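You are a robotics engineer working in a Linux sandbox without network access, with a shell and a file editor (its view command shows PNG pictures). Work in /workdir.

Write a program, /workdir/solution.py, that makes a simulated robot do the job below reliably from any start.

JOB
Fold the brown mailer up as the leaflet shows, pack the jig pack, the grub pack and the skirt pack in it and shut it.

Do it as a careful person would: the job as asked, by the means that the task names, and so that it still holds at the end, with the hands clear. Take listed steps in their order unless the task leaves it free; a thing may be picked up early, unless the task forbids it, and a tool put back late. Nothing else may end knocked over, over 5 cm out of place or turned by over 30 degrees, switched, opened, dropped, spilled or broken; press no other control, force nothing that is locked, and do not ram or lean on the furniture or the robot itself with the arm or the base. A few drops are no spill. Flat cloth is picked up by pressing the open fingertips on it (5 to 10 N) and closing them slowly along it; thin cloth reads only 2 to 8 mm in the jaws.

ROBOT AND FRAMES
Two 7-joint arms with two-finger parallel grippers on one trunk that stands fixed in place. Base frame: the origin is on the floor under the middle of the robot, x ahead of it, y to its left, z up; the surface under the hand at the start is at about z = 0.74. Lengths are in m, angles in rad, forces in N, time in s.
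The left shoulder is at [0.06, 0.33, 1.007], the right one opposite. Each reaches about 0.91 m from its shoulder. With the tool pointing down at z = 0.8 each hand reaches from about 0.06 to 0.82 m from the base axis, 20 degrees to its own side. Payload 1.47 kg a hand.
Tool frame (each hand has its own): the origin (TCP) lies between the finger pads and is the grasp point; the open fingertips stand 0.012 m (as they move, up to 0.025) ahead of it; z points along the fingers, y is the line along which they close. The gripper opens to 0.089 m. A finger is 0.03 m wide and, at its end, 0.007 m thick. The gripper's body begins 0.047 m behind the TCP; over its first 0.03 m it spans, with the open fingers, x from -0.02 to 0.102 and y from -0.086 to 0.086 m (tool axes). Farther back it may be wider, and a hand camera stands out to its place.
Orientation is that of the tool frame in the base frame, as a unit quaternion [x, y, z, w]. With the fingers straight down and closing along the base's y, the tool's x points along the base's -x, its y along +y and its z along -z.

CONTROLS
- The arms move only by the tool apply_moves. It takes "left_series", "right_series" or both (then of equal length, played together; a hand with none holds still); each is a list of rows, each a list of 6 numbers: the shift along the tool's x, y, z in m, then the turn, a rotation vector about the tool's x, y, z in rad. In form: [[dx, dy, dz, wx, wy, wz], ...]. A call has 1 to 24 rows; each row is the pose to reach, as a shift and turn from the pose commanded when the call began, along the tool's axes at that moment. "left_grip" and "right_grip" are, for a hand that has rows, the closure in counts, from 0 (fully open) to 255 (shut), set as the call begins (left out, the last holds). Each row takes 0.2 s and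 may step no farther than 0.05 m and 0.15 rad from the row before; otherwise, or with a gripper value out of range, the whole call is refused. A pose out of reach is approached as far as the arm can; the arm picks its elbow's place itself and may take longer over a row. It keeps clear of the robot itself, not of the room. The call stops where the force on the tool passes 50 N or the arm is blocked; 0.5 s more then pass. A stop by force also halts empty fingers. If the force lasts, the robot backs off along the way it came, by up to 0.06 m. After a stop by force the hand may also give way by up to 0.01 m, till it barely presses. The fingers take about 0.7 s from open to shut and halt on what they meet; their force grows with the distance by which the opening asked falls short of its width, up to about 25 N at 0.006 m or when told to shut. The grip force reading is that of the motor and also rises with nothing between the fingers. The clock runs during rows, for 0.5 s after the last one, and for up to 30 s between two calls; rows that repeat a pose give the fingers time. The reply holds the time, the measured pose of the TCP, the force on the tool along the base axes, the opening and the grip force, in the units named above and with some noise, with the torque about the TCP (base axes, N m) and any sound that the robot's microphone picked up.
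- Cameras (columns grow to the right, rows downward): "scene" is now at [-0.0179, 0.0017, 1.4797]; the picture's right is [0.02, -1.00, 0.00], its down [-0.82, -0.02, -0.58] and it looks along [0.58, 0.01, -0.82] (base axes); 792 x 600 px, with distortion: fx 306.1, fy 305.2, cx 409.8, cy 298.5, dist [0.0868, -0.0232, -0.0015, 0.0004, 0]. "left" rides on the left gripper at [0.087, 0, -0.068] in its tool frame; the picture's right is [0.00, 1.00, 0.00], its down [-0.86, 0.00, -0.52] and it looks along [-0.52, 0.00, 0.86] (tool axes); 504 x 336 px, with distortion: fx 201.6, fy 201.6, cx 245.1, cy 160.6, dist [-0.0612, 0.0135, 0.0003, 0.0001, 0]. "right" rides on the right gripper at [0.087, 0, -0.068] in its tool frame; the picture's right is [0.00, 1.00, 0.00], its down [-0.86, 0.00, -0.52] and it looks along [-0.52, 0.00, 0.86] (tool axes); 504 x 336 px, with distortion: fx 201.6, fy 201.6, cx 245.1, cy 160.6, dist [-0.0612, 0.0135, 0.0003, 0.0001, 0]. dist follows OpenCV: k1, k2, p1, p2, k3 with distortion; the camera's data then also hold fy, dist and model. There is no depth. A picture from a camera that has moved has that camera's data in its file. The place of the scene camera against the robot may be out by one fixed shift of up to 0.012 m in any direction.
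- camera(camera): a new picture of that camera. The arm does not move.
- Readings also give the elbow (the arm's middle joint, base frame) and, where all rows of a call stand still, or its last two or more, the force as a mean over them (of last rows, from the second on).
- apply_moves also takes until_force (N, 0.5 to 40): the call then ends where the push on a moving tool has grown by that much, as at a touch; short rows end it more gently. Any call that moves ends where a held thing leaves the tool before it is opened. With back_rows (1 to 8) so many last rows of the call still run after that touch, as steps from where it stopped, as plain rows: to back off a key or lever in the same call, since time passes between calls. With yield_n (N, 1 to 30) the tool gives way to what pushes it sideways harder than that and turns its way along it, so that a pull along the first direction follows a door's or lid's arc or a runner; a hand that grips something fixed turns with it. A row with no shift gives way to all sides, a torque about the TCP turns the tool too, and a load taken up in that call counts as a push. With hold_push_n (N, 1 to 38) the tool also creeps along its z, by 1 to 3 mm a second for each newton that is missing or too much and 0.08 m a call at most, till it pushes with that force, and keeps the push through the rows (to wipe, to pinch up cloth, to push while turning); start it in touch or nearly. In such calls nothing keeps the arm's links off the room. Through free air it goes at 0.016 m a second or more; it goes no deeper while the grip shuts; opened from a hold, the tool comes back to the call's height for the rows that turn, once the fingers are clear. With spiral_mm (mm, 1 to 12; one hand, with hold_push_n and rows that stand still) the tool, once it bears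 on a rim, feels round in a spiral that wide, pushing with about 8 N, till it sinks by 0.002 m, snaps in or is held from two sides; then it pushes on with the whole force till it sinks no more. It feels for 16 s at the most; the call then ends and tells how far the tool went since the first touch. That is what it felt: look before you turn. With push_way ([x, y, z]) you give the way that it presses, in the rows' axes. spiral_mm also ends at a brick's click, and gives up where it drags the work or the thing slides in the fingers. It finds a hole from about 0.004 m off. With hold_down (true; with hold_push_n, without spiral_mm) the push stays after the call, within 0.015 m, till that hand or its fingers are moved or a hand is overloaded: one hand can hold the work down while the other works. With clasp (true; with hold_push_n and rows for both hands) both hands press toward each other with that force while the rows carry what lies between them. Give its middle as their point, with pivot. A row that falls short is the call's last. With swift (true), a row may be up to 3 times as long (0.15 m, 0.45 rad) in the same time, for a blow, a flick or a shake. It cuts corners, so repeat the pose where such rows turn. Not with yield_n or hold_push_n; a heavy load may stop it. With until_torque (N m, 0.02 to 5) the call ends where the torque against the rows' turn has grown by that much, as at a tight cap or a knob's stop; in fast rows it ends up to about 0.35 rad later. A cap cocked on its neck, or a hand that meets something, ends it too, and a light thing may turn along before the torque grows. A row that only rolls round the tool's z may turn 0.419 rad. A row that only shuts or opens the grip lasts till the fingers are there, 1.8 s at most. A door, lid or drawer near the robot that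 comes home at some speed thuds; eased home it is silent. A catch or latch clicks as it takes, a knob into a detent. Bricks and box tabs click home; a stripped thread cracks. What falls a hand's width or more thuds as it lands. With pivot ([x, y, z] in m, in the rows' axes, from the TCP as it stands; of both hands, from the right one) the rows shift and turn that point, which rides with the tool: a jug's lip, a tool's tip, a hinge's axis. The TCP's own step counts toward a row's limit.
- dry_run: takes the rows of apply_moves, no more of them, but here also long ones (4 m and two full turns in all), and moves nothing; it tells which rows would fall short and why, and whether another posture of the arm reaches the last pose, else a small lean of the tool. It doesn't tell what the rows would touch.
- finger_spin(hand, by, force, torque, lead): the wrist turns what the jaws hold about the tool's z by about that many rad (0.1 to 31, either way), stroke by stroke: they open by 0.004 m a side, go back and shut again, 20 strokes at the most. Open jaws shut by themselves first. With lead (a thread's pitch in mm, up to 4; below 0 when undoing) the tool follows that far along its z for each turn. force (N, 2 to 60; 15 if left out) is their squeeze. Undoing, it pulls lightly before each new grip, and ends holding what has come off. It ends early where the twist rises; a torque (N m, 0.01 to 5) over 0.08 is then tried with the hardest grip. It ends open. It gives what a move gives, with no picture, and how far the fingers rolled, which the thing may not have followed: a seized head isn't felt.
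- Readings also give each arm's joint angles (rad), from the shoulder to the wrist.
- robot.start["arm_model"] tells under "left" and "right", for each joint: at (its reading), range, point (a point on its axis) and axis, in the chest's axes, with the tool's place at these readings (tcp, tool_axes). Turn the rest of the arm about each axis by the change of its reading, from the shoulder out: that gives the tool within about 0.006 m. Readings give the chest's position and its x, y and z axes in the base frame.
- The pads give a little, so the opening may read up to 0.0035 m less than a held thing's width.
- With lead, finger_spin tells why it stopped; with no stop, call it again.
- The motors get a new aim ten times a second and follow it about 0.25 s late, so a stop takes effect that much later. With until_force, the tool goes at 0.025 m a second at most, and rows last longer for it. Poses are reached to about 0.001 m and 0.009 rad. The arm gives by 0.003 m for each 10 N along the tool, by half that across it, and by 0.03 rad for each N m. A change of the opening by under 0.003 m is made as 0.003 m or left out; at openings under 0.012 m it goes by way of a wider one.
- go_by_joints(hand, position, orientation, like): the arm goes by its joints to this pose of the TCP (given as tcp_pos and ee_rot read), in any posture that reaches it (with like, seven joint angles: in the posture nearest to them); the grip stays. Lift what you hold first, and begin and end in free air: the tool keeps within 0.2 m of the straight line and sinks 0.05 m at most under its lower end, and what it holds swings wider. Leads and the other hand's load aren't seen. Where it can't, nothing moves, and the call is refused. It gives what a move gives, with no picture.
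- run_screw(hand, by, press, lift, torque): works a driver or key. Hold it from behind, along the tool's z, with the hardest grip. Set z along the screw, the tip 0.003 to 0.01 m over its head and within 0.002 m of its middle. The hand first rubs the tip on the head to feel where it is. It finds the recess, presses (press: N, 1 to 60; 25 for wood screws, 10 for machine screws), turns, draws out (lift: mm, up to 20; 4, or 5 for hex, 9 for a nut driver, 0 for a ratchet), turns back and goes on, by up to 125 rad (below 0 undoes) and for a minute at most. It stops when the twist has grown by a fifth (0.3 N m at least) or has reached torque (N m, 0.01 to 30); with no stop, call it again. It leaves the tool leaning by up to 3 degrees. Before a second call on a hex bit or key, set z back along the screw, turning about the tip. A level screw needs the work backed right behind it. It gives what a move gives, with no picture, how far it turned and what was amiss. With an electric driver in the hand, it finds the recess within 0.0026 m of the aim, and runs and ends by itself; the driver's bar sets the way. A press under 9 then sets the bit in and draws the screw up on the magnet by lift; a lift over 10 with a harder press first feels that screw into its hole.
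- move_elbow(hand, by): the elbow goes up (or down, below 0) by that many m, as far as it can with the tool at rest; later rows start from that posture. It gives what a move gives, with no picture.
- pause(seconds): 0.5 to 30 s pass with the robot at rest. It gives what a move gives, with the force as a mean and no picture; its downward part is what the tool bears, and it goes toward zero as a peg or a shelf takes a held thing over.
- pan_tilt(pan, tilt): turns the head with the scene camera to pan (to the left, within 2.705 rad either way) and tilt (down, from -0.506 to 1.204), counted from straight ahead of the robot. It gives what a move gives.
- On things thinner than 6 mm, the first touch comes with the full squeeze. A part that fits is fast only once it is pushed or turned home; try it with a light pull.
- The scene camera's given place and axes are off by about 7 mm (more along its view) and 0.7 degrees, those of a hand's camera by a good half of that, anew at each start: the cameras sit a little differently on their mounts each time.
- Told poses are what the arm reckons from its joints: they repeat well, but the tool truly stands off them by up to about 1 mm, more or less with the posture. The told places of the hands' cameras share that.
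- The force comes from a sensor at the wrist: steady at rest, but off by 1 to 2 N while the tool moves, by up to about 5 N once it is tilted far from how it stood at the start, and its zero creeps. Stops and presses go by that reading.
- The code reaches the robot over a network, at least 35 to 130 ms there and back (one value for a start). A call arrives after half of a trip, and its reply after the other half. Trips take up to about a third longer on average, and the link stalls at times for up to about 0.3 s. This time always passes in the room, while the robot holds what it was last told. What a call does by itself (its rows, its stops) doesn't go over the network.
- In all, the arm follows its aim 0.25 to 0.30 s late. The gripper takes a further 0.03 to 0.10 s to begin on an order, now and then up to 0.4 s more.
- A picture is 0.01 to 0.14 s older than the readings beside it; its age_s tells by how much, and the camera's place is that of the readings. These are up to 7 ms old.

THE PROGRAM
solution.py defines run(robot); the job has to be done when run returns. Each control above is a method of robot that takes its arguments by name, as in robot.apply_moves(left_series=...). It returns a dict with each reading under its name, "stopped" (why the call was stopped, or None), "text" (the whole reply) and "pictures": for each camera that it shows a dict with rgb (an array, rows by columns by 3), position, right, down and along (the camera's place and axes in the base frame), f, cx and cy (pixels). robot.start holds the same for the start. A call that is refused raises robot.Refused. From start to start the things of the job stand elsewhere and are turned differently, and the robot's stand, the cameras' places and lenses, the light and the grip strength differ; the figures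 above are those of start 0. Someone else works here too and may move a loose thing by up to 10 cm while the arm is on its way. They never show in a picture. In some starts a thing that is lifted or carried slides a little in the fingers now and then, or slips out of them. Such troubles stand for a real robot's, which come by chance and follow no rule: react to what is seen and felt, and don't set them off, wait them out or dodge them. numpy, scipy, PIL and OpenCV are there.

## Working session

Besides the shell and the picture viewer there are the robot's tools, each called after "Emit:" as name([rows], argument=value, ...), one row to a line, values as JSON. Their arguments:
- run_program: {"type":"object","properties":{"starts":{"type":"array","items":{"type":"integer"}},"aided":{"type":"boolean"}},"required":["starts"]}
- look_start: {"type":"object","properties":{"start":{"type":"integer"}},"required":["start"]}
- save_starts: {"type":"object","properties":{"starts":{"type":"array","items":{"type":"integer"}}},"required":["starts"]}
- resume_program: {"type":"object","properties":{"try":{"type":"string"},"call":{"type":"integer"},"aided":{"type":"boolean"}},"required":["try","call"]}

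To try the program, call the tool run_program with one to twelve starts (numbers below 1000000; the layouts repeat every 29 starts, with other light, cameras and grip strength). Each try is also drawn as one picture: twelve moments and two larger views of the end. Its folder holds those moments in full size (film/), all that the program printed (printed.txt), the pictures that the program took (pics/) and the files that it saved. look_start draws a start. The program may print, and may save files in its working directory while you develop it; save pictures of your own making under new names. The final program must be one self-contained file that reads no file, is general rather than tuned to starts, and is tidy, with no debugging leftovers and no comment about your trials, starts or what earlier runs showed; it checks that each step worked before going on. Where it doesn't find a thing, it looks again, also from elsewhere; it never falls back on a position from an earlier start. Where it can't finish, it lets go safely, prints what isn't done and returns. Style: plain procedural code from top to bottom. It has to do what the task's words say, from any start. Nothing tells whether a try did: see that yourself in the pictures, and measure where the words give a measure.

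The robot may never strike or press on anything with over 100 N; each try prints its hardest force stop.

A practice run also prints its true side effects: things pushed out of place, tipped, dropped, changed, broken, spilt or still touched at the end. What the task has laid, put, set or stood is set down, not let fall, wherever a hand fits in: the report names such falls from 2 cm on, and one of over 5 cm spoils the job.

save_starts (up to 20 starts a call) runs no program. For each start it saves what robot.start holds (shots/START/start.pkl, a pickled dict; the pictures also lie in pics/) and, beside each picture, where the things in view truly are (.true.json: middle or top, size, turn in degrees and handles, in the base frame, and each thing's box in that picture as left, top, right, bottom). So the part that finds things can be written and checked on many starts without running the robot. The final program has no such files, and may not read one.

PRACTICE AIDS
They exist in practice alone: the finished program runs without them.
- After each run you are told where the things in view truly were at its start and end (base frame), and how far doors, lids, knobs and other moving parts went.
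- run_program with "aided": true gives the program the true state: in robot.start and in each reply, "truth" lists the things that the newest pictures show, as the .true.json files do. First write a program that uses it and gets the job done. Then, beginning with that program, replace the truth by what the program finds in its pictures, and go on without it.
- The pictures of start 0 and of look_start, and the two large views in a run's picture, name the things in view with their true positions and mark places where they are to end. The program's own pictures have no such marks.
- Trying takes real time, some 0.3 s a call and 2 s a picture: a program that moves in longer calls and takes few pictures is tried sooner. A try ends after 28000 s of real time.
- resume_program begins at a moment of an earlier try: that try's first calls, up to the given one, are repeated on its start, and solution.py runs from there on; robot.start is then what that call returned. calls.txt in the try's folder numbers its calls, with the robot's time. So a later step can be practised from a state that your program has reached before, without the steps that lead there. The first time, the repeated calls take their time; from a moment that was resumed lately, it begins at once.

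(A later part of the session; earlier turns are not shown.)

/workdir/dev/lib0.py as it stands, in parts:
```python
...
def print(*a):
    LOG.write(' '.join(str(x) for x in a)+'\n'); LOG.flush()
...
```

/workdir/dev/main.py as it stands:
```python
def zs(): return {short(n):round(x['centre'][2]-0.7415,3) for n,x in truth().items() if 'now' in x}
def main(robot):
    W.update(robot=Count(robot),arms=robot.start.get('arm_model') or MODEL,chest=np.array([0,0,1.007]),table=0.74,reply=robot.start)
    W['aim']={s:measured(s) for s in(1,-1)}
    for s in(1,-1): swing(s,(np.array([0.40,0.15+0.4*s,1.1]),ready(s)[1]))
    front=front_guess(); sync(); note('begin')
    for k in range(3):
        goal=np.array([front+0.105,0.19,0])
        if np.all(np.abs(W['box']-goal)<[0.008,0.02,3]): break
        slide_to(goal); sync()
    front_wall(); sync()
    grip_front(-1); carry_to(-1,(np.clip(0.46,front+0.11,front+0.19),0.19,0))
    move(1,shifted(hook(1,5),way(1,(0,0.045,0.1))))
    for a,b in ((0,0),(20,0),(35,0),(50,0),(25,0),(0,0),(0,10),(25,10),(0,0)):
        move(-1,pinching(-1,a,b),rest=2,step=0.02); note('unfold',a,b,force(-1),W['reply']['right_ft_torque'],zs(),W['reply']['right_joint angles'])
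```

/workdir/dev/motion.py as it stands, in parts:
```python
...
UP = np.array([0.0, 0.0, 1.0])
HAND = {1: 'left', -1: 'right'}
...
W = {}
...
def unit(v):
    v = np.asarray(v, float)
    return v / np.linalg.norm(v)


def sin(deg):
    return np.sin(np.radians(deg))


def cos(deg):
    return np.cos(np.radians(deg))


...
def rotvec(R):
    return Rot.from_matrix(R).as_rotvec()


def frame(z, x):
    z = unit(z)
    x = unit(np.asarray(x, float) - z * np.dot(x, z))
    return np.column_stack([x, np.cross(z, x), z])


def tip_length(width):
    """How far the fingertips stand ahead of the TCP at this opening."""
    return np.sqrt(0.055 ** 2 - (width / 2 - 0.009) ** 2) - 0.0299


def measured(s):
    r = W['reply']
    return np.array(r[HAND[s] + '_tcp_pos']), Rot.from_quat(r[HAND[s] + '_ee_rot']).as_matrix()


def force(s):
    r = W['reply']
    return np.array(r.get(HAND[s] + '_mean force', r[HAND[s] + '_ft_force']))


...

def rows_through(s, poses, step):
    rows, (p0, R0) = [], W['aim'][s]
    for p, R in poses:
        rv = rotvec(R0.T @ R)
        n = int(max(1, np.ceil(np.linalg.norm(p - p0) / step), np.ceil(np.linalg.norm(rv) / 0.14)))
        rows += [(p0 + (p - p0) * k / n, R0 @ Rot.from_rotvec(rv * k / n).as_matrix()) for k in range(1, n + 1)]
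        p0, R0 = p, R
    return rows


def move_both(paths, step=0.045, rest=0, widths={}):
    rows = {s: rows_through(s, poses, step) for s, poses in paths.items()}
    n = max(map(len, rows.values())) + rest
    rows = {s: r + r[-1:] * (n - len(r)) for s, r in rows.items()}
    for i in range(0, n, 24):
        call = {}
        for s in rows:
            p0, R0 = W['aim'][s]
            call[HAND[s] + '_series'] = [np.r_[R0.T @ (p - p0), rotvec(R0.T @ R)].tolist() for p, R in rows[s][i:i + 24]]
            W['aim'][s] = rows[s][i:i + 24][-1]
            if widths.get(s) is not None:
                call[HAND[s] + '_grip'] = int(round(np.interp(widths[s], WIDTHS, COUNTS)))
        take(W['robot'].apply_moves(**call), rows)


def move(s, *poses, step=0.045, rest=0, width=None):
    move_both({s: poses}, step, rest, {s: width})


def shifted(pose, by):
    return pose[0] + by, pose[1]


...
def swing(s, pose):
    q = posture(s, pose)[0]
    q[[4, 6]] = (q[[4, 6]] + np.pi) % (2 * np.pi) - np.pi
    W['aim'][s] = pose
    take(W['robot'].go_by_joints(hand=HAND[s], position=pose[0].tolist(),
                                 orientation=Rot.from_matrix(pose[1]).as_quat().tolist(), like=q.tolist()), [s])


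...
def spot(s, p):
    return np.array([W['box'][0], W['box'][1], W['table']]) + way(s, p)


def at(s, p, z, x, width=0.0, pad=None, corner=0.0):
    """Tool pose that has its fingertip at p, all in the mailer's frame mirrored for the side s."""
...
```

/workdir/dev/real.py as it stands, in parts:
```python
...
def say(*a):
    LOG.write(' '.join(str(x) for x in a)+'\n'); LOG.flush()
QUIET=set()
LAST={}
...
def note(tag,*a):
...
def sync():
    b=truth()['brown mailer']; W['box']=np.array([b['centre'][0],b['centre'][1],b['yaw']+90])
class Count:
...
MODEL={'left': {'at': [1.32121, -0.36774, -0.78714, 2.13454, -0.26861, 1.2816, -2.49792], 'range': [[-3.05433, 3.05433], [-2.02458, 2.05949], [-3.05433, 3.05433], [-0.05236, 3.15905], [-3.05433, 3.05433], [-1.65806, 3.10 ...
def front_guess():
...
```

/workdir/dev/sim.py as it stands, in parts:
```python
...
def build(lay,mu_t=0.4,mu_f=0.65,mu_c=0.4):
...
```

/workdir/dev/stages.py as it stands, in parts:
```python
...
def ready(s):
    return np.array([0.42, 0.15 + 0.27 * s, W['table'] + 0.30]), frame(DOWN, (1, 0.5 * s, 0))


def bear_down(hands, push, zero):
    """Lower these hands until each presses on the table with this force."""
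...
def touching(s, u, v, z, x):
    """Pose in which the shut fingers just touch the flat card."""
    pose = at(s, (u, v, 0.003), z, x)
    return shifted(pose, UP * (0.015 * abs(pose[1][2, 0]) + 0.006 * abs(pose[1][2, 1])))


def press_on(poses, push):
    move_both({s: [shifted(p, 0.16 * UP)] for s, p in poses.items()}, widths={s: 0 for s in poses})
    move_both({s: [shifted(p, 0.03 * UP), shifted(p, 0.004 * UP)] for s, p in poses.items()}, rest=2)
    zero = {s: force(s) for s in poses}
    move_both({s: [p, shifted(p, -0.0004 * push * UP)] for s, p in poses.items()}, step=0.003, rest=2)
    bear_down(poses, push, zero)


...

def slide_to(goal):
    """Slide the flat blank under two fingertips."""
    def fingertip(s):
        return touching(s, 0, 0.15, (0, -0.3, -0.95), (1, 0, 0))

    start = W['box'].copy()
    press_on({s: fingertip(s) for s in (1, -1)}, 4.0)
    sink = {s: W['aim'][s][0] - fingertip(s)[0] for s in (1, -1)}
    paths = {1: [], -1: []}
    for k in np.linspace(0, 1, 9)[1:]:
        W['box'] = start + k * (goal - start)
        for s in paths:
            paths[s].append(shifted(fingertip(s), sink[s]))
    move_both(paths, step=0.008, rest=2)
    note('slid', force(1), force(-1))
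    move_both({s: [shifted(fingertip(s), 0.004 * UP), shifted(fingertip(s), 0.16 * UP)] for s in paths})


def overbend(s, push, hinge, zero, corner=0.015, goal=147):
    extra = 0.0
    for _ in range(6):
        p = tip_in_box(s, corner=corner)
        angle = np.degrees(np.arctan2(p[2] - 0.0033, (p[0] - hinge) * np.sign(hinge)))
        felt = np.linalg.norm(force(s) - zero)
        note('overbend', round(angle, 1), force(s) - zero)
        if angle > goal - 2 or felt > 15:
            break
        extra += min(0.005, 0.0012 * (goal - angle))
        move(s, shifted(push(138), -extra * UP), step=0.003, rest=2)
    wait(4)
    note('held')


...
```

Emit:
run_program(starts=[1,14], aided=true)

```text
start 1: the program ran to its end; ended at 84 s after 40 calls; force stops 0; side effects: lure box front is still touched; picture: runs/027_start1/film.png
truly, at the start (base frame, m): brown mailer middle [0.476, 0.17, 0.741], turned -90.0 degrees; jig pack middle [0.393, -0.323, 0.76], turned -45.0 degrees; brown mailer inside top [0.48, 0.17, 0.743], turned -90.0 degrees; grub pack middle [0.446, -0.263, 0.76], turned -42.0 degrees; skirt pack middle [0.499, -0.204, 0.76], turned -38.0 degrees; order board middle [0.446, -0.263, 0.746], turned -42.0 degrees; brown mailer front wall middle [0.373, 0.17, 0.741], turned to 0.0 degrees (shut 90.0, open 0.0); brown mailer right front ear middle [0.374, 0.035, 0.741], turned to -0.0 degrees (shut 90.0, open 0.0); brown mailer left front ear middle [0.374, 0.305, 0.741], turned to -0.0 degrees (shut 90.0, open 0.0); brown mailer back wall middle [0.579, 0.17, 0.741], turned to -0.0 degrees (shut 90.0, open 0.0); brown mailer right outer wall middle [0.476, 0.025, 0.741], turned to 0.0 degrees (shut 90.0, open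 0.0); brown mailer left outer wall middle [0.476, 0.315, 0.741], turned to 0.0 degrees (shut 90.0, open 0.0); brown mailer right inner wall middle [0.476, -0.054, 0.741], turned to 0.0 degrees (shut 90.0, open 0.0); brown mailer right wall top middle [0.476, -0.015, 0.741], turned to 0.0 degrees (shut 90.0, open 0.0); brown mailer left wall top middle [0.476, 0.355, 0.741], turned to 0.0 degrees (shut 90.0, open 0.0); brown mailer right back ear middle [0.578, 0.035, 0.741], turned to 0.0 degrees (shut 90.0, open 0.0)
truly, at the end (base frame, m): brown mailer middle [0.46, 0.191, 0.742], turned -90.0 degrees; jig pack middle [0.393, -0.323, 0.76], turned -45.0 degrees; brown mailer inside top [0.464, 0.191, 0.743], turned -90.0 degrees; grub pack middle [0.446, -0.263, 0.76], turned -42.0 degrees; skirt pack middle [0.499, -0.204, 0.76], turned -38.0 degrees; brown mailer front wall middle [0.393, 0.191, 0.778], turned to 89.8 degrees (shut 90.0, open 0.0); brown mailer right front ear middle [0.39, 0.056, 0.777], turned to -5.3 degrees (shut 90.0, open 0.0); brown mailer right outer wall middle [0.46, 0.046, 0.742], turned to 0.0 degrees (shut 90.0, open 0.0); brown mailer left lid wing middle [0.665, 0.315, 0.742], turned to 0.1 degrees (shut 90.0, open 0.0); brown mailer right wall top middle [0.46, 0.006, 0.742], turned to 0.4 degrees (shut 90.0, open 0.0); brown mailer lid middle [0.664, 0.191, 0.742], turned to 0.0 degrees (shut 90.0, open 0.0); brown mailer left back ear middle [0.561, 0.326, 0.742], turned to 0.1 degrees (shut 90.0, open 0.0); brown mailer back wall middle [0.563, 0.191, 0.742], turned to -0.0 degrees (shut 90.0, open 0.0); brown mailer right inner wall middle [0.46, -0.033, 0.742], turned to -0.0 degrees (shut 90.0, open 0.0); brown mailer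 left front ear middle [0.39, 0.326, 0.777], turned to -5.3 degrees (shut 90.0, open 0.0); brown mailer right back ear middle [0.561, 0.056, 0.742], turned to 0.0 degrees (shut 90.0, open 0.0)
truly, parts that move: brown mailer front wall turns from 90 (shut) to 0 (open) degrees: 0 at the start, 0 to 142.8 on the way, 89.8 at the end; brown mailer right front ear turns from 90 (shut) to 0 (open) degrees: -0 at the start, -17.3 to -0 on the way, -5.3 at the end; brown mailer left front ear turns from 90 (shut) to 0 (open) degrees: -0 at the start, -17.3 to -0 on the way, -5.3 at the end; brown mailer back wall turns from 90 (shut) to 0 (open) degrees: -0 at the start, -0 to 3.2 on the way, -0 at the end; brown mailer right outer wall turns from 90 (shut) to 0 (open) degrees: 0 at the start, 0 to 0.3 on the way, 0 at the end; brown mailer left outer wall turns from 90 (shut) to 0 (open) degrees: 0 at the start, 0 to 0.3 on the way, 0 at the end; brown mailer right inner wall turns from 90 (shut) to 0 (open) degrees: 0 at the start, 0 to 0 on the way, -0 at the end; brown mailer right wall top turns from 90 (shut) to 0 (open) degrees: 0 at the start, 0 to 0.4 on the way, 0.4 at the end

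start 14: the program ran to its end; ended at 13 s after 5 calls; force stops 0; side effects: none; picture: runs/027_start14/film.png
truly, at the start (base frame, m): brown mailer middle [0.602, 0.224, 0.741], turned -144.0 degrees; jig pack middle [0.506, -0.274, 0.76], turned -84.0 degrees; brown mailer inside top [0.604, 0.221, 0.743], turned -144.0 degrees; grub pack middle [0.585, -0.261, 0.76], turned -81.0 degrees; skirt pack middle [0.664, -0.248, 0.76], turned -77.0 degrees; brown mailer right wall top middle [0.451, 0.117, 0.741], turned to 0.0 degrees (shut 90.0, open 0.0); brown mailer right inner wall middle [0.42, 0.094, 0.741], turned to 0.0 degrees (shut 90.0, open 0.0); brown mailer right outer wall middle [0.484, 0.14, 0.741], turned to 0.0 degrees (shut 90.0, open 0.0); order board middle [0.585, -0.261, 0.746], turned -81.0 degrees; brown mailer right front ear middle [0.433, 0.228, 0.741], turned to -0.0 degrees (shut 90.0, open 0.0); brown mailer right back ear middle [0.551, 0.063, 0.741], turned to 0.0 degrees (shut 90.0, open 0.0); brown mailer front wall middle [0.542, 0.308, 0.741], turned to 0.0 degrees (shut 90.0, open 0.0); brown mailer back wall middle [0.662, 0.14, 0.741], turned to -0.0 degrees (shut 90.0, open 0.0); brown mailer right lid wing middle [0.62, -0.015, 0.741], turned to 0.0 degrees (shut 90.0, open 0.0); brown mailer lid middle [0.721, 0.058, 0.741], turned to 0.0 degrees (shut 90.0, open 0.0); brown mailer left outer wall middle [0.72, 0.308, 0.741], turned to 0.0 degrees (shut 90.0, open 0.0)
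truly, at the end (base frame, m): brown mailer middle [0.602, 0.224, 0.741], turned -144.0 degrees; jig pack middle [0.506, -0.274, 0.76], turned -84.0 degrees; brown mailer inside top [0.604, 0.221, 0.743], turned -144.0 degrees; grub pack middle [0.585, -0.261, 0.76], turned -81.0 degrees; skirt pack middle [0.664, -0.248, 0.76], turned -77.0 degrees; brown mailer right outer wall middle [0.484, 0.14, 0.741], turned to 0.0 degrees (shut 90.0, open 0.0); brown mailer right wall top middle [0.451, 0.117, 0.741], turned to 0.0 degrees (shut 90.0, open 0.0); brown mailer right inner wall middle [0.42, 0.094, 0.741], turned to 0.0 degrees (shut 90.0, open 0.0); brown mailer left outer wall middle [0.72, 0.308, 0.741], turned to 0.0 degrees (shut 90.0, open 0.0); brown mailer left wall top middle [0.753, 0.331, 0.741], turned to 0.0 degrees (shut 90.0, open 0.0); brown mailer right back ear middle [0.551, 0.063, 0.741], turned to 0.0 degrees (shut 90.0, open 0.0); brown mailer left front ear middle [0.653, 0.385, 0.741], turned to -0.0 degrees (shut 90.0, open 0.0); brown mailer right front ear middle [0.433, 0.228, 0.741], turned to -0.0 degrees (shut 90.0, open 0.0); brown mailer left inner wall middle [0.784, 0.354, 0.741], turned to 0.0 degrees (shut 90.0, open 0.0); brown mailer left back ear middle [0.771, 0.22, 0.741], turned to 0.0 degrees (shut 90.0, open 0.0); brown mailer front wall middle [0.542, 0.308, 0.741], turned to 0.0 degrees (shut 90.0, open 0.0)
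truly, parts that move: brown mailer right wall top turns from 90 (shut) to 0 (open) degrees: 0 at the start, 0 to 0 on the way, 0 at the end; brown mailer right inner wall turns from 90 (shut) to 0 (open) degrees: 0 at the start, 0 to 0 on the way, 0 at the end; brown mailer right outer wall turns from 90 (shut) to 0 (open) degrees: 0 at the start, 0 to 0 on the way, 0 at the end; brown mailer right front ear turns from 90 (shut) to 0 (open) degrees: -0 at the start, -0 to -0 on the way, -0 at the end; brown mailer right back ear turns from 90 (shut) to 0 (open) degrees: 0 at the start, 0 to 0 on the way, 0 at the end; brown mailer front wall turns from 90 (shut) to 0 (open) degrees: 0 at the start, 0 to 0 on the way, 0 at the end; brown mailer back wall turns from 90 (shut) to 0 (open) degrees: -0 at the start, -0 to -0 on the way, -0 at the end; brown mailer right lid wing turns from 90 (shut) to 0 (open) degrees: 0 at the start, 0 to 0 on the way, 0 at the end
```

```bash
cd /workdir; for d in runs/027*; do echo $d; cat $d/log.txt; done
```

```text
runs/027_start1
   NOTE #3 taken : 
front 0.30000000000000016
  9.5 #4 begin brow(0.476, 0.17, 0.741, 0.0, 0) jig (0.393, -0.323, 0.76, 45.0, 0) grub(0.446, -0.263, 0.76, 48.0, 0) skir(0.499, -0.204, 0.76, 52.0, 0)
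 16.9 #7 hold [-1.2  0.2  1.6] [-0.1 -0.2  0.9] 
 18.1 #8 hold [-2.  -0.   4.4] [-0.3 -1.2  4.7] 
 22.4 #9 slid [2.1 1.3 5.2] [ 1.4 -1.3  5. ] brow(0.416, 0.189, 0.741, 0.0, 0)
 28.6 #13 hold [-0.8 -0.4  2.9] [-0.4 -0.4  1.8] brow(0.415, 0.189, 0.741, 0.0, 0)
 29.9 #14 hold [-0.7 -0.5  3. ] [ 0.2 -0.7  3.9] 
 31.1 #15 hold [-0.1  0.8  4.6] [ 0.3 -0.7  3.9] 
 33.8 #16 slid [1.2 0.4 5.6] [ 2.  -0.3  4. ] brow(0.4, 0.19, 0.741, 0.0, 0)
 42.5 #20 hold [-6.1  0.1 17.3] brow(0.399, 0.19, 0.741, 0.0, 0)
 48.9 #23 front 25 [-2.7 -1.  -3.4] brow(0.402, 0.19, 0.745, 0.0, 3) BW=3 FW=14
 52.7 #24 overbend 136.0 [-2.1  0.8  2.4] brow(0.404, 0.19, 0.741, 0.0, 0) BW=0 FW=132
 54.1 #25 overbend 139.6 [-2.  -0.6  5.8] RFE=-2 FW=136 LFE=-2
 55.6 #26 overbend 141.7 [-2.1 -0.8  7.4] RFE=-6 FW=138 LFE=-6
 57.0 #27 overbend 144.9 [-2.  -1.3 10.7] RFE=-13 FW=141 LFE=-13
 58.3 #28 overbend 146.3 [-2.1 -2.  12. ] RFE=-16 FW=143 LFE=-16
 62.9 #29 held RFE=-17 LFE=-17
 65.2 #30 front wall FW=84 RFE=-5 LFE=-5
 74.7 #35 gripped [-0.1 -0.1  0.5] 0.0027 brow(0.403, 0.191, 0.742, 1.0, 0) FW=81
 76.2 #36 hold [-0.2  0.4  0.4] FW=90
 77.4 #37 hold [ 0.2 -0.4  2.5] brow(0.402, 0.191, 0.742, 1.0, 0)
 77.4 #37 upright [-0.0003 -0.0003 -0.0017] 
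 79.9 #39 carried [-0.7 -0.8  3.3] brow(0.46, 0.191, 0.742, 0.0, 0)
   NOTE #40 left hand out of reach, approached as far as the arm can : row 16 (row 16: joint 7 at its end (1 is at the shoulder); short by 0.004 m and 0.035 rad)
 84.0 #40 SETBACK a pose was out of reach [0.  1.5 0.2] [0.1 0.7 3.4] brow(0.46, 0.191, 0.741, 0.0, 0)
real 134 s
runs/027_start14
   NOTE #3 taken : 
front 0.3380000000000002
  9.6 #4 begin brow(0.602, 0.224, 0.741, -54.0, 0) jig (0.506, -0.274, 0.76, 6.0, 0) grub(0.585, -0.261, 0.76, 9.0, 0) skir(0.664, -0.248, 0.76, 13.0, 0)
   NOTE #5 left hand out of reach, approached as far as the arm can : row 11 (row 11: the arm is stretched; short by 0.039 m and 0.122 rad)
 12.8 #5 SETBACK a pose was out of reach [ 0.4 -0.9  0.1] [-0.2  0.7 -0.3] 
real 18 s
```

```bash
cd /workdir; python - <<'EOF'
s=open('/workdir/dev/motion.py').read()
i=s.index("def rows_through"); j=s.index("def move_both")
s=s[:i]+'''def split(s, R):
    """An orientation as a tilt from straight down and a heading that keeps the wrist off its stop."""
    axis = np.cross(-UP, R[:, 2])
    tilt = axis * np.arccos(np.clip(-R[2, 2], -1, 1)) / max(np.linalg.norm(axis), 1e-9)
    x = Rot.from_rotvec(-tilt).apply(R[:, 0])
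    stop = np.radians(165 if s == 1 else 225)
    return np.r_[tilt, stop - (stop - np.arctan2(x[1], x[0])) % (2 * np.pi)]


def joined(parts):
    return Rot.from_rotvec(parts[:3]).as_matrix() @ frame(-UP, (np.cos(parts[3]), np.sin(parts[3]), 0))


def rows_through(s, poses, step):
    rows, (p0, R0) = [], W['aim'][s]
    for p, R in poses:
        a, b = split(s, R0), split(s, R)
        n = int(max(1, np.ceil(np.linalg.norm(p - p0) / step)))
        while True:
            Rs = [joined(a + (b - a) * k / n) for k in range(n + 1)]
            if all(np.linalg.norm(rotvec(A.T @ B)) < 0.145 for A, B in zip(Rs, Rs[1:])):
                break
            n += 1
        rows += [(p0 + (p - p0) * k / n, Rs[k]) for k in range(1, n + 1)]
        p0, R0 = p, R
    return rows


'''+s[j:]
open('/workdir/dev/motion.py','w').write(s)
s=open('/workdir/dev/stages.py').read()
i=s.index("def slide_to"); j=s.index("def overbend")
s=s[:i]+'''def slide_to(goal):
    """Slide the flat blank under two fingertips."""
    def fingertip(s):
        p = spot(s, (0, 0.15, 0.003))
        z = 0.35 * unit((p - (0.06, 0.33 * s, 0)) * [1, 1, 0]) - UP
        x = np.cross(z, UP) * -s
        R = frame(z, x)
        return p + 0.002 * UP - tip_length(0) * R[:, 2], R

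    start = W['box'].copy()
    press_on({s: fingertip(s) for s in (1, -1)}, 4.0, 0.1)
    sink = {s: W['aim'][s][0] - fingertip(s)[0] for s in (1, -1)}
    paths = {1: [], -1: []}
    for k in np.linspace(0, 1.22, 9)[1:]:
        W['box'] = start + k * (goal - start)
        for s in paths:
            paths[s].append(shifted(fingertip(s), sink[s]))
    move_both(paths, step=0.008, rest=2)
    note('slid', force(1), force(-1))
    move_both({s: [shifted(fingertip(s), 0.004 * UP), shifted(fingertip(s), 0.14 * UP)] for s in paths})


'''+s[j:]
s=s.replace("x = np.cross(z, UP) * -s\n","x = np.cross(z, UP) * -s\n")
s=s.replace("def press_on(poses, push):\n    move_both({s: [shifted(p, 0.16 * UP)]","def press_on(poses, push, height=0.16):\n    move_both({s: [shifted(p, height * UP)]")
open('/workdir/dev/stages.py','w').write(s)
s=open('/workdir/dev/real.py').read()
s=s.replace("    extra=[","    STATE.write('%d %r\\n'%(W['robot'].n,plain({k:v for k,v in W.items() if k not in('robot','reply','arms')}))); STATE.flush()\n    extra=[")
s=s.replace("QUIET=set()","""QUIET={'hold'}
STATE=open('state.txt','w')
def plain(x):
    if isinstance(x,np.ndarray): return ('ARR',x.tolist())
    if isinstance(x,dict): return {k:plain(v) for k,v in x.items()}
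    if isinstance(x,(list,tuple)): return type(x)(plain(v) for v in x)
    return x.item() if isinstance(x,np.generic) else x
def arrays(x):
    if isinstance(x,tuple) and len(x)==2 and isinstance(x[0],str) and x[0]=='ARR': return np.array(x[1])
    if isinstance(x,dict): return {k:arrays(v) for k,v in x.items()}
    if isinstance(x,(list,tuple)): return type(x)(arrays(v) for v in x)
    return x
def resume(robot):
    W.update(arrays(RESUME[1])); W.update(robot=Count(robot),arms=MODEL,reply=robot.start); W['robot'].n=RESUME[0]; note('resumed')""")
open('/workdir/dev/real.py','w').write(s)
EOF
cat > dev/build.sh <<'EOF'
#!/bin/bash
# build.sh [run call]
cd /workdir/dev; (cat motion.py; echo; echo; [ -f vision.py ] && cat vision.py; echo; echo; cat stages.py real.py main.py
if [ -n "$1" ]; then echo "RESUME=($2,$(grep "^$2 " ../runs/$1/state.txt | tail -1 | cut -d' ' -f2-))"; fi) > ../solution.py; python -m py_compile ../solution.py
EOF
python - <<'EOF'
import numpy as np
z=np.array([0.35,0,-1]); print(np.cross(z,[0,0,1])*-1)
EOF
sed -i 's/swing(s,(np.array(\[0.40,0.15+0.4\*s,1.1\]),ready(s)\[1\]))/swing(s,(np.array([0.40,0.15+0.4*s,1.1]),ready(s)[1]))/' dev/main.py; dev/build.sh
```

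```text
[-0.    0.35 -0.  ]
```

Emit:
run_program(starts=[14,15], aided=true)

```text
start 14: the program ran to its end; ended at 118 s after 58 calls; force stops 0; side effects: lure box front is still touched; picture: runs/028_start14/film.png
truly, at the start (base frame, m): brown mailer middle [0.602, 0.224, 0.741], turned -144.0 degrees; jig pack middle [0.506, -0.274, 0.76], turned -84.0 degrees; brown mailer inside top [0.604, 0.221, 0.743], turned -144.0 degrees; grub pack middle [0.585, -0.261, 0.76], turned -81.0 degrees; skirt pack middle [0.664, -0.248, 0.76], turned -77.0 degrees; brown mailer right wall top middle [0.451, 0.117, 0.741], turned to 0.0 degrees (shut 90.0, open 0.0); brown mailer right inner wall middle [0.42, 0.094, 0.741], turned to 0.0 degrees (shut 90.0, open 0.0); brown mailer right outer wall middle [0.484, 0.14, 0.741], turned to 0.0 degrees (shut 90.0, open 0.0); order board middle [0.585, -0.261, 0.746], turned -81.0 degrees; brown mailer right front ear middle [0.433, 0.228, 0.741], turned to -0.0 degrees (shut 90.0, open 0.0); brown mailer right back ear middle [0.551, 0.063, 0.741], turned to 0.0 degrees (shut 90.0, open 0.0); brown mailer front wall middle [0.542, 0.308, 0.741], turned to 0.0 degrees (shut 90.0, open 0.0); brown mailer back wall middle [0.662, 0.14, 0.741], turned to -0.0 degrees (shut 90.0, open 0.0); brown mailer right lid wing middle [0.62, -0.015, 0.741], turned to 0.0 degrees (shut 90.0, open 0.0); brown mailer lid middle [0.721, 0.058, 0.741], turned to 0.0 degrees (shut 90.0, open 0.0); brown mailer left outer wall middle [0.72, 0.308, 0.741], turned to 0.0 degrees (shut 90.0, open 0.0)
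truly, at the end (base frame, m): brown mailer middle [0.461, 0.189, 0.742], turned -90.0 degrees; jig pack middle [0.506, -0.274, 0.76], turned -84.0 degrees; brown mailer inside top [0.465, 0.189, 0.743], turned -90.0 degrees; grub pack middle [0.585, -0.261, 0.76], turned -81.0 degrees; skirt pack middle [0.664, -0.248, 0.76], turned -77.0 degrees; brown mailer front wall middle [0.394, 0.189, 0.778], turned to 89.7 degrees (shut 90.0, open 0.0); brown mailer right front ear middle [0.394, 0.054, 0.777], turned to 0.5 degrees (shut 90.0, open 0.0); brown mailer right outer wall middle [0.461, 0.044, 0.742], turned to 0.1 degrees (shut 90.0, open 0.0); brown mailer right wall top middle [0.461, 0.004, 0.742], turned to 1.1 degrees (shut 90.0, open 0.0); brown mailer left lid wing middle [0.667, 0.313, 0.742], turned to 0.3 degrees (shut 90.0, open 0.0); brown mailer back wall middle [0.564, 0.189, 0.742], turned to -0.0 degrees (shut 90.0, open 0.0); brown mailer left front ear middle [0.394, 0.324, 0.777], turned to -0.9 degrees (shut 90.0, open 0.0); brown mailer tuck flap middle [0.763, 0.188, 0.742], turned to 0.0 degrees (shut 90.0, open 0.0); brown mailer right inner wall middle [0.46, -0.035, 0.743], turned to 1.0 degrees (shut 90.0, open 0.0); brown mailer right back ear middle [0.562, 0.054, 0.742], turned to 1.2 degrees (shut 90.0, open 0.0); brown mailer lid middle [0.666, 0.189, 0.742], turned to 0.0 degrees (shut 90.0, open 0.0)
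truly, parts that move: brown mailer right wall top turns from 90 (shut) to 0 (open) degrees: 0 at the start, -0.2 to 2.3 on the way, 1.1 at the end; brown mailer right inner wall turns from 90 (shut) to 0 (open) degrees: 0 at the start, 0 to 1 on the way, 1 at the end; brown mailer right outer wall turns from 90 (shut) to 0 (open) degrees: 0 at the start, -0.1 to 2.1 on the way, 0.1 at the end; brown mailer right front ear turns from 90 (shut) to 0 (open) degrees: -0 at the start, -13.4 to 0.6 on the way, 0.5 at the end; brown mailer right back ear turns from 90 (shut) to 0 (open) degrees: 0 at the start, 0 to 1.6 on the way, 1.2 at the end; brown mailer front wall turns from 90 (shut) to 0 (open) degrees: 0 at the start, -0.1 to 141.5 on the way, 89.7 at the end; brown mailer back wall turns from 90 (shut) to 0 (open) degrees: -0 at the start, -0.4 to 3.9 on the way, -0 at the end; brown mailer right lid wing turns from 90 (shut) to 0 (open) degrees: 0 at the start, 0 to 0 on the way, 0 at the end

start 15: the program ran to its end; ended at 62 s after 30 calls; force stops 0; side effects: lure box is still touched; picture: runs/028_start15/film.png
truly, at the start (base frame, m): brown mailer middle [0.461, 0.234, 0.741], turned -61.0 degrees; jig pack middle [0.556, -0.248, 0.76], turned 79.0 degrees; brown mailer inside top [0.464, 0.236, 0.743], turned -61.0 degrees; grub pack middle [0.477, -0.237, 0.76], turned 82.0 degrees; skirt pack middle [0.398, -0.226, 0.76], turned 85.0 degrees; brown mailer back wall middle [0.551, 0.284, 0.741], turned to -0.0 degrees (shut 90.0, open 0.0); brown mailer front wall middle [0.371, 0.184, 0.741], turned to 0.0 degrees (shut 90.0, open 0.0); brown mailer left outer wall middle [0.39, 0.361, 0.741], turned to 0.0 degrees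 (shut 90.0, open 0.0); order board middle [0.477, -0.237, 0.746], turned 82.0 degrees; brown mailer right outer wall middle [0.532, 0.107, 0.741], turned to 0.0 degrees (shut 90.0, open 0.0); brown mailer left back ear middle [0.484, 0.401, 0.741], turned to 0.0 degrees (shut 90.0, open 0.0); brown mailer right back ear middle [0.616, 0.165, 0.741], turned to 0.0 degrees (shut 90.0, open 0.0); brown mailer left front ear middle [0.306, 0.303, 0.741], turned to -0.0 degrees (shut 90.0, open 0.0); brown mailer left wall top middle [0.371, 0.396, 0.741], turned to 0.0 degrees (shut 90.0, open 0.0); brown mailer right front ear middle [0.438, 0.067, 0.741], turned to -0.0 degrees (shut 90.0, open 0.0); brown mailer lid middle [0.64, 0.333, 0.741], turned to 0.0 degrees (shut 90.0, open 0.0)
truly, at the end (base frame, m): brown mailer middle [0.354, 0.19, 0.741], turned -86.0 degrees; jig pack middle [0.556, -0.248, 0.76], turned 79.0 degrees; brown mailer inside top [0.358, 0.19, 0.743], turned -86.0 degrees; grub pack middle [0.477, -0.237, 0.76], turned 82.0 degrees; skirt pack middle [0.398, -0.226, 0.76], turned 85.0 degrees; brown mailer back wall middle [0.457, 0.196, 0.741], turned to 0.0 degrees (shut 90.0, open 0.0); brown mailer right front ear middle [0.262, 0.048, 0.742], turned to 0.0 degrees (shut 90.0, open 0.0); brown mailer front wall middle [0.252, 0.183, 0.742], turned to 0.0 degrees (shut 90.0, open 0.0); brown mailer right outer wall middle [0.364, 0.045, 0.741], turned to 0.0 degrees (shut 90.0, open 0.0); brown mailer right back ear middle [0.465, 0.061, 0.742], turned to 0.0 degrees (shut 90.0, open 0.0); brown mailer left outer wall middle [0.345, 0.334, 0.741], turned to 0.0 degrees (shut 90.0, open 0.0); brown mailer left back ear middle [0.447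, 0.331, 0.742], turned to 0.0 degrees (shut 90.0, open 0.0); brown mailer lid middle [0.558, 0.203, 0.741], turned to -0.0 degrees (shut 90.0, open 0.0); brown mailer right wall top middle [0.366, 0.005, 0.742], turned to 0.2 degrees (shut 90.0, open 0.0); brown mailer left wall top middle [0.342, 0.374, 0.742], turned to 0.3 degrees (shut 90.0, open 0.0); brown mailer left front ear middle [0.244, 0.318, 0.742], turned to 0.0 degrees (shut 90.0, open 0.0)
truly, parts that move: brown mailer back wall turns from 90 (shut) to 0 (open) degrees: -0 at the start, -0 to -0 on the way, 0 at the end; brown mailer front wall turns from 90 (shut) to 0 (open) degrees: 0 at the start, 0 to 0 on the way, 0 at the end; brown mailer left outer wall turns from 90 (shut) to 0 (open) degrees: 0 at the start, 0 to 0 on the way, 0 at the end; brown mailer right outer wall turns from 90 (shut) to 0 (open) degrees: 0 at the start, 0 to 0 on the way, 0 at the end; brown mailer left back ear turns from 90 (shut) to 0 (open) degrees: 0 at the start, 0 to 0 on the way, 0 at the end; brown mailer right back ear turns from 90 (shut) to 0 (open) degrees: 0 at the start, 0 to 0 on the way, 0 at the end; brown mailer left front ear turns from 90 (shut) to 0 (open) degrees: -0 at the start, -0 to -0 on the way, 0 at the end; brown mailer left wall top turns from 90 (shut) to 0 (open) degrees: 0 at the start, 0 to 0.3 on the way, 0.3 at the end
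```

```bash
cd /workdir; for d in runs/028*; do echo $d; cat $d/log.txt; done
```

```text
runs/028_start14
   NOTE #3 taken : 
front 0.3380000000000002
  9.6 #4 begin brow(0.602, 0.224, 0.741, -54.0, 0) jig (0.506, -0.274, 0.76, 6.0, 0) grub(0.585, -0.261, 0.76, 9.0, 0) skir(0.664, -0.248, 0.76, 13.0, 0)
 31.2 #12 slid [3.8 0.6 6.1] [-0.2 -0.4  4.7] brow(0.491, 0.223, 0.742, -23.0, 0)
 45.5 #19 slid [2.4 1.5 4.9] [-0.6 -0.1  4.2] brow(0.462, 0.203, 0.741, -10.0, 0)
 55.5 #25 slid [ 2.3 -0.1  4. ] [-0.9  2.   4.1] brow(0.452, 0.191, 0.741, -4.0, 0)
 69.0 #32 front 25 [-2.8 -1.6 -3. ] brow(0.455, 0.191, 0.746, -3.0, 4) BW=4 FW=12
 72.9 #33 overbend 136.2 [-1.3 -1.8  3.5] brow(0.457, 0.19, 0.741, -3.0, 0) BW=0 FW=132
 74.3 #34 overbend 139.2 [-1.1 -2.6  5.9] RFE=-1 FW=135 LFE=-1
 75.7 #35 overbend 141.9 [-1.7 -3.2  8.5] RFE=-5 FW=137 LFE=-5
 77.1 #36 overbend 145.0 [-2.3 -3.8 10.9] RFE=-11 FW=140 LFE=-11
 78.3 #37 overbend 145.8 [-1.9 -3.4 11.6] RFE=-13 FW=141 LFE=-13
 82.9 #38 held 
 85.2 #39 front wall FW=84 RFE=-1 LFE=-1
 94.3 #44 gripped [-0.2  0.1  0.4] 0.0028 brow(0.455, 0.19, 0.742, -3.0, 0) FW=81
 97.0 #46 upright [-0.0003 -0.0004 -0.0014] FW=90
 98.9 #48 carried [0.  0.  6.2] brow(0.46, 0.188, 0.742, 0.0, 0)
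105.1 #50 unfold 0 0 [0.8 0.9 4.6] [0.24, 0.1, 0.16] {'FW': 0.036, 'RFE': 0.035, 'ROW': 0.0, 'RWT': 0.0, 'LLW': 0.0, 'BW': 0.0, 'LFE': 0.035, 'RIW': 0.0, 'TF': -0.001, 'RBE': 0.0, 'lid': 0.0} [-0.002, 0.653, 0.918, 2.253, 0.328, -0.012, -1.213] brow(0.46, 0.188, 0.741, 0.0, 0)
106.9 #51 unfold 20 0 [0.4 1.4 3.6] [-0.33, 0.07, -0.09] {'FW': 0.034, 'RFE': 0.032, 'ROW': 0.0, 'LLW': 0.0, 'RWT': 0.0, 'LFE': 0.032, 'TF': 0.0, 'RIW': 0.0, 'BW': 0.0, 'lid': 0.0, 'RBE': 0.0} [0.243, 0.616, 0.803, 2.402, 0.386, -0.482, -1.323] brow(0.46, 0.189, 0.742, 0.0, 0) FW=70
108.3 #52 unfold 35 0 [0.1 2.2 4.2] [0.2, -0.06, 0.04] {'FW': 0.029, 'RFE': 0.028, 'ROW': 0.0, 'LLW': 0.0, 'RWT': 0.0, 'LFE': 0.028, 'TF': 0.0, 'RIW': 0.0, 'lid': 0.0, 'BW': 0.0, 'RBE': 0.0} [0.487, 0.702, 0.665, 2.429, 0.433, -0.859, -1.414] brow(0.46, 0.188, 0.742, 0.0, 0) FW=55
109.7 #53 unfold 50 0 [0.  3.2 4.1] [-0.13, -0.2, -0.31] {'FW': 0.023, 'RFE': 0.022, 'ROW': 0.0, 'LLW': 0.0, 'RWT': 0.0, 'LFE': 0.022, 'TF': 0.0, 'RIW': 0.0, 'lid': 0.0, 'BW': 0.0, 'LOW': 0.0} [0.696, 0.873, 0.541, 2.377, 0.454, -1.218, -1.504] brow(0.461, 0.188, 0.742, 0.0, 0) FW=40
111.5 #54 unfold 25 0 [1.3 2.7 4. ] [0.1, -0.12, 0.09] {'FW': 0.032, 'RFE': 0.031, 'ROW': 0.0, 'LLW': 0.0, 'RWT': 0.0, 'LFE': 0.031, 'TF': -0.001, 'RIW': 0.0, 'BW': 0.0, 'lid': -0.001, 'RBE': 0.0} [0.342, 0.63, 0.74, 2.419, 0.398, -0.613, -1.34] FW=64
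113.3 #55 unfold 0 0 [0.6 1.8 5. ] [-0.48, 0.02, 0.08] {'FW': 0.036, 'RFE': 0.035, 'ROW': 0.0, 'RWT': 0.0, 'LLW': 0.0, 'BW': 0.0, 'TF': 0.0, 'LFE': 0.035, 'RIW': 0.0, 'RBE': 0.0, 'lid': 0.0} [0.003, 0.649, 0.913, 2.251, 0.326, -0.009, -1.215] brow(0.46, 0.189, 0.741, 0.0, 0) FW=90
114.7 #56 unfold 0 10 [1.3 1.4 2.7] [-0.6, 0.08, 0.09] {'FW': 0.048, 'RFE': 0.036, 'ROW': 0.001, 'LLW': 0.022, 'RWT': 0.0, 'TF': 0.011, 'BW': 0.012, 'RIW': -0.001, 'LFE': 0.058, 'RBE': 0.001, 'lid': 0.011} [-0.258, 0.848, 1.119, 2.342, 0.255, -0.145, -1.342] brow(0.46, 0.182, 0.754, 0.0, 5) ROW=2 RWT=2 RBE=2
116.5 #57 unfold 25 10 [1.3 2.7 1.5] [-0.52, 0.01, -0.02] {'FW': 0.045, 'RFE': 0.033, 'ROW': 0.001, 'LLW': 0.022, 'RWT': 0.0, 'LFE': 0.055, 'TF': 0.011, 'RIW': 0.0, 'BW': 0.012, 'lid': 0.011, 'RBE': 0.002} [0.023, 0.878, 1.0, 2.485, 0.267, -0.813, -1.484] brow(0.461, 0.18, 0.754, -2.0, 5) FW=65 RFE=1 RIW=1
118.3 #58 unfold 0 0 [1.1 2.  4. ] [-0.41, -0.02, 0.07] {'FW': 0.036, 'RFE': 0.035, 'ROW': 0.0, 'RWT': 0.0, 'LLW': 0.0, 'BW': 0.0, 'LFE': 0.035, 'TF': 0.0, 'RIW': 0.001, 'RBE': 0.0, 'lid': 0.0} [0.021, 0.642, 0.916, 2.239, 0.487, -0.003, -1.354] brow(0.461, 0.189, 0.742, 0.0, 0) FW=90 ROW=0 RWT=1
real 219 s
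runs/028_start15
   NOTE #3 taken : 
front 0.24000000000000007
  9.2 #4 begin brow(0.461, 0.234, 0.741, 29.0, 0) jig (0.556, -0.248, 0.76, 169.0, 0) grub(0.477, -0.237, 0.76, 172.0, 0) skir(0.398, -0.226, 0.76, 175.0, 0)
 27.8 #11 slid [-0.3 -0.9  4. ] [2.5 0.9 4.4] brow(0.388, 0.193, 0.741, 12.0, 0)
 40.8 #18 slid [-0.2 -0.4  4.6] [ 2.3 -0.4  4.2] brow(0.356, 0.19, 0.741, 5.0, 0)
 50.5 #24 slid [-2.5 -0.6  7.7] [ 1.9 -0.4  3.1] brow(0.354, 0.19, 0.741, 4.0, 0)
   NOTE #30 right hand out of reach, approached as far as the arm can : row 5 (row 5: the arm would meet the robot's body; short by 0.018 m and 0.0 rad)
 61.6 #30 SETBACK a pose was out of reach [-2.2  1.9 14.2] [ 0.1 -0.3 -0.1] 
real 110 s
```

```bash
cd /workdir; cat > dev/main.py <<'EOF'
def dry(s,pose):
    p0,R0=W['aim'][s]; p,R=pose
    r=W['robot'].dry_run(**{HAND[s]+'_series':[np.r_[R0.T@(p-p0),rotvec(R0.T@R)].tolist()]}); return r['text'].replace('\n',' | ')[:150]
def main(robot):
    W.update(robot=Count(robot),arms=robot.start.get('arm_model') or MODEL,chest=np.array([0,0,1.007]),table=0.74,reply=robot.start)
    W['aim']={s:measured(s) for s in(1,-1)}
    for s in(1,-1): swing(s,(np.array([0.40,0.15+0.4*s,1.1]),ready(s)[1]))
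    front=front_guess(); sync(); note('begin')
    box=W['box'].copy(); W['box']=np.array([0.35,0.19,0])
    def low(lean,deep,side=0.12,v=0.07):
        back=np.array([-sin(lean),0,cos(lean)])
        return at(-1,np.array([-0.144,v,0])-deep*back,-back+(0,-side,0),(1,0,0),corner=0.015)
    move(-1,shifted(low(35,0.02),0.1*UP),width=0)
    for lean in (40,35,30,25):
        for deep in (0.022,0.014): say(lean,deep,dry(-1,low(lean,deep)))
    move(-1,ready(-1)); W['box']=box
    def drag(push,step,d,tip,width=0,v=0.15):
        sync(); start=W['box'].copy(); goal=start+d
        f=lambda s: tip(s,v)
        poses={s:f(s) for s in(1,-1)}
        move_both({s:[shifted(p,0.03*UP),shifted(p,0.004*UP)] for s,p in poses.items()},rest=2,widths={1:width,-1:width})
        zero={s:force(s) for s in poses}
        move_both({s:[p,shifted(p,-0.0004*push*UP)] for s,p in poses.items()},step=0.003,rest=2); bear_down(poses,push,zero)
        sink={s:W['aim'][s][0]-f(s)[0] for s in(1,-1)}; paths={1:[],-1:[]}
        for k in np.linspace(0,1,3)[1:]:
            W['box']=start+k*(goal-start)
            for s in paths: paths[s].append(shifted(f(s),sink[s]))
        move_both(paths,step=step); F=[(force(s)-zero[s]).round(1) for s in(1,-1)]
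        move_both({s:[shifted(f(s),0.004*UP),shifted(f(s),0.03*UP)] for s in paths}); sync()
        say(push,step,width,v,d,W['box']-start,F)
    flat=lambda s,v: touching(s,0,v,(0,-0.02,-1),(1,0,0))
    edge=lambda s,v: touching(s,0,v,(0,-0.3,-1),(1,0,0))
    padd=lambda s,v: at(s,(0,v,0.0045),(0,0.3,-1),(1,0,0),0.03,(0,-1,0))
    move_both({s:[shifted(flat(s,0.15),0.1*UP)] for s in(1,-1)})
    A=np.array([0.02,0,15.]); 
    for k,(push,step,tip,v) in enumerate(((4,0.008,flat,0.15),(4,0.025,flat,0.15),(9,0.008,flat,0.15),(9,0.025,flat,0.15),(2,0.015,flat,0.15),(6,0.015,edge,0.15),(6,0.015,flat,0.225),(6,0.015,edge,0.225))):
        drag(push,step,A*(-1)**k,tip,0,v)
EOF
dev/build.sh
```

```text
(no output)
```

Emit:
run_program(starts=[5], aided=true)

```text
start 5: the program ran to its end; ended at 77 s after 55 calls; force stops 0; side effects: none; picture: runs/029_start5/film.png
truly, at the start (base frame, m): brown mailer middle [0.426, 0.17, 0.741], turned -90.0 degrees; jig pack middle [0.594, -0.285, 0.76], turned 54.0 degrees; brown mailer inside top [0.43, 0.17, 0.743], turned -90.0 degrees; grub pack middle [0.527, -0.242, 0.76], turned 57.0 degrees; skirt pack middle [0.46, -0.198, 0.76], turned 60.0 degrees; order board middle [0.527, -0.242, 0.746], turned 57.0 degrees; brown mailer right inner wall middle [0.426, -0.054, 0.741], turned to 0.0 degrees (shut 90.0, open 0.0); brown mailer right wall top middle [0.426, -0.015, 0.741], turned to 0.0 degrees (shut 90.0, open 0.0); brown mailer back wall middle [0.529, 0.17, 0.741], turned to -0.0 degrees (shut 90.0, open 0.0); brown mailer front wall middle [0.323, 0.17, 0.741], turned to 0.0 degrees (shut 90.0, open 0.0); brown mailer right outer wall middle [0.426, 0.025, 0.741], turned to 0.0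 degrees (shut 90.0, open 0.0); brown mailer left outer wall middle [0.426, 0.315, 0.741], turned to 0.0 degrees (shut 90.0, open 0.0); brown mailer right back ear middle [0.528, 0.035, 0.741], turned to 0.0 degrees (shut 90.0, open 0.0); brown mailer left back ear middle [0.528, 0.305, 0.741], turned to 0.0 degrees (shut 90.0, open 0.0); brown mailer right front ear middle [0.324, 0.035, 0.741], turned to -0.0 degrees (shut 90.0, open 0.0); brown mailer left front ear middle [0.324, 0.305, 0.741], turned to -0.0 degrees (shut 90.0, open 0.0)
truly, at the end (base frame, m): brown mailer middle [0.438, 0.162, 0.742], turned -89.0 degrees; jig pack middle [0.594, -0.285, 0.76], turned 54.0 degrees; brown mailer inside top [0.442, 0.163, 0.743], turned -89.0 degrees; grub pack middle [0.527, -0.242, 0.76], turned 57.0 degrees; skirt pack middle [0.46, -0.198, 0.76], turned 60.0 degrees; brown mailer left inner wall middle [0.432, 0.387, 0.742], turned to 0.1 degrees (shut 90.0, open 0.0); brown mailer right inner wall middle [0.443, -0.062, 0.742], turned to 0.1 degrees (shut 90.0, open 0.0); brown mailer left wall top middle [0.433, 0.347, 0.742], turned to -0.1 degrees (shut 90.0, open 0.0); brown mailer right wall top middle [0.442, -0.022, 0.742], turned to -0.1 degrees (shut 90.0, open 0.0); brown mailer left outer wall middle [0.434, 0.307, 0.742], turned to 0.0 degrees (shut 90.0, open 0.0); brown mailer right outer wall middle [0.441, 0.017, 0.742], turned to 0.0 degrees (shut 90.0, open 0.0); brown mailer right front ear middle [0.339, 0.025, 0.742], turned to 0.0 degrees (shut 90.0, open 0.0); brown mailer left back ear middle [0.536, 0.3, 0.742], turned to 0.1 degrees (shut 90.0, open 0.0); brown mailer left front ear middle [0.333, 0.295, 0.742], turned to 0.1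 degrees (shut 90.0, open 0.0); brown mailer right back ear middle [0.543, 0.03, 0.742], turned to 0.0 degrees (shut 90.0, open 0.0); order board middle [0.527, -0.242, 0.746], turned 57.0 degrees
truly, parts that move: brown mailer right inner wall turns from 90 (shut) to 0 (open) degrees: 0 at the start, 0 to 0.1 on the way, 0.1 at the end; brown mailer right wall top turns from 90 (shut) to 0 (open) degrees: 0 at the start, -0.1 to 0.5 on the way, -0.1 at the end; brown mailer back wall turns from 90 (shut) to 0 (open) degrees: -0 at the start, -0 to -0 on the way, -0 at the end; brown mailer front wall turns from 90 (shut) to 0 (open) degrees: 0 at the start, 0 to 0.1 on the way, 0.1 at the end; brown mailer right outer wall turns from 90 (shut) to 0 (open) degrees: 0 at the start, 0 to 0 on the way, 0 at the end; brown mailer left outer wall turns from 90 (shut) to 0 (open) degrees: 0 at the start, 0 to 0 on the way, 0 at the end; brown mailer right back ear turns from 90 (shut) to 0 (open) degrees: 0 at the start, 0 to 0 on the way, 0 at the end; brown mailer left back ear turns from 90 (shut) to 0 (open) degrees: 0 at the start, 0 to 0.1 on the way, 0.1 at the end
```

```bash
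cd /workdir; for d in runs/029*; do echo $d; cat $d/log.txt; done
```

```text
runs/029_start5
   NOTE #3 taken : 
front 0.23200000000000007
  9.3 #4 begin brow(0.426, 0.17, 0.741, 0.0, 0) jig (0.594, -0.285, 0.76, 144.0, 0) grub(0.527, -0.242, 0.76, 147.0, 0) skir(0.46, -0.198, 0.76, 150.0, 0)
40 0.022 every row is in reach
40 0.014 every row is in reach
35 0.022 every row is in reach
35 0.014 every row is in reach
30 0.022 every row is in reach
30 0.014 every row is in reach
25 0.022 every row is in reach
25 0.014 every row is in reach
4 0.008 0 0.15 [ 0.02  0.   15.  ] [ 0.01  -0.002  8.   ] [array([-0.4,  0.2,  5.9]), array([-2.9, -0.1,  5.9])]
4 0.025 0 0.15 [ -0.02  -0.   -15.  ] [-0.001  0.001 -5.   ] [array([-0.6,  0.3,  2.4]), array([0.4, 0.7, 2.4])]
9 0.008 0 0.15 [ 0.02  0.   15.  ] [ 0.011 -0.002  9.   ] [array([ 0.6, -0.4,  7.9]), array([-5.8, -0.8, 10.6])]
9 0.025 0 0.15 [ -0.02  -0.   -15.  ] [-0.007  0.001 -8.   ] [array([-2. ,  0.3,  8.9]), array([ 4.3, -0.9,  8.5])]
2 0.015 0 0.15 [ 0.02  0.   15.  ] [ 0.005 -0.003  5.   ] [array([ 0.5, -0.7,  3.1]), array([-1.8, -0.8,  3.4])]
6 0.015 0 0.15 [ -0.02  -0.   -15.  ] [-0.008  0.    -7.   ] [array([-1.3,  0.3,  6.7]), array([ 3. , -1. ,  5.1])]
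6 0.015 0 0.225 [ 0.02  0.   15.  ] [ 0.01  -0.002  8.   ] [array([ 1.4, -0.6,  6.8]), array([-4.7, -0.4,  8.4])]
6 0.015 0 0.225 [ -0.02  -0.   -15.  ] [-0.008 -0.001 -9.   ] [array([-1.7,  0.6,  7.5]), array([ 3.2, -0.4,  6.3])]
real 98 s
```

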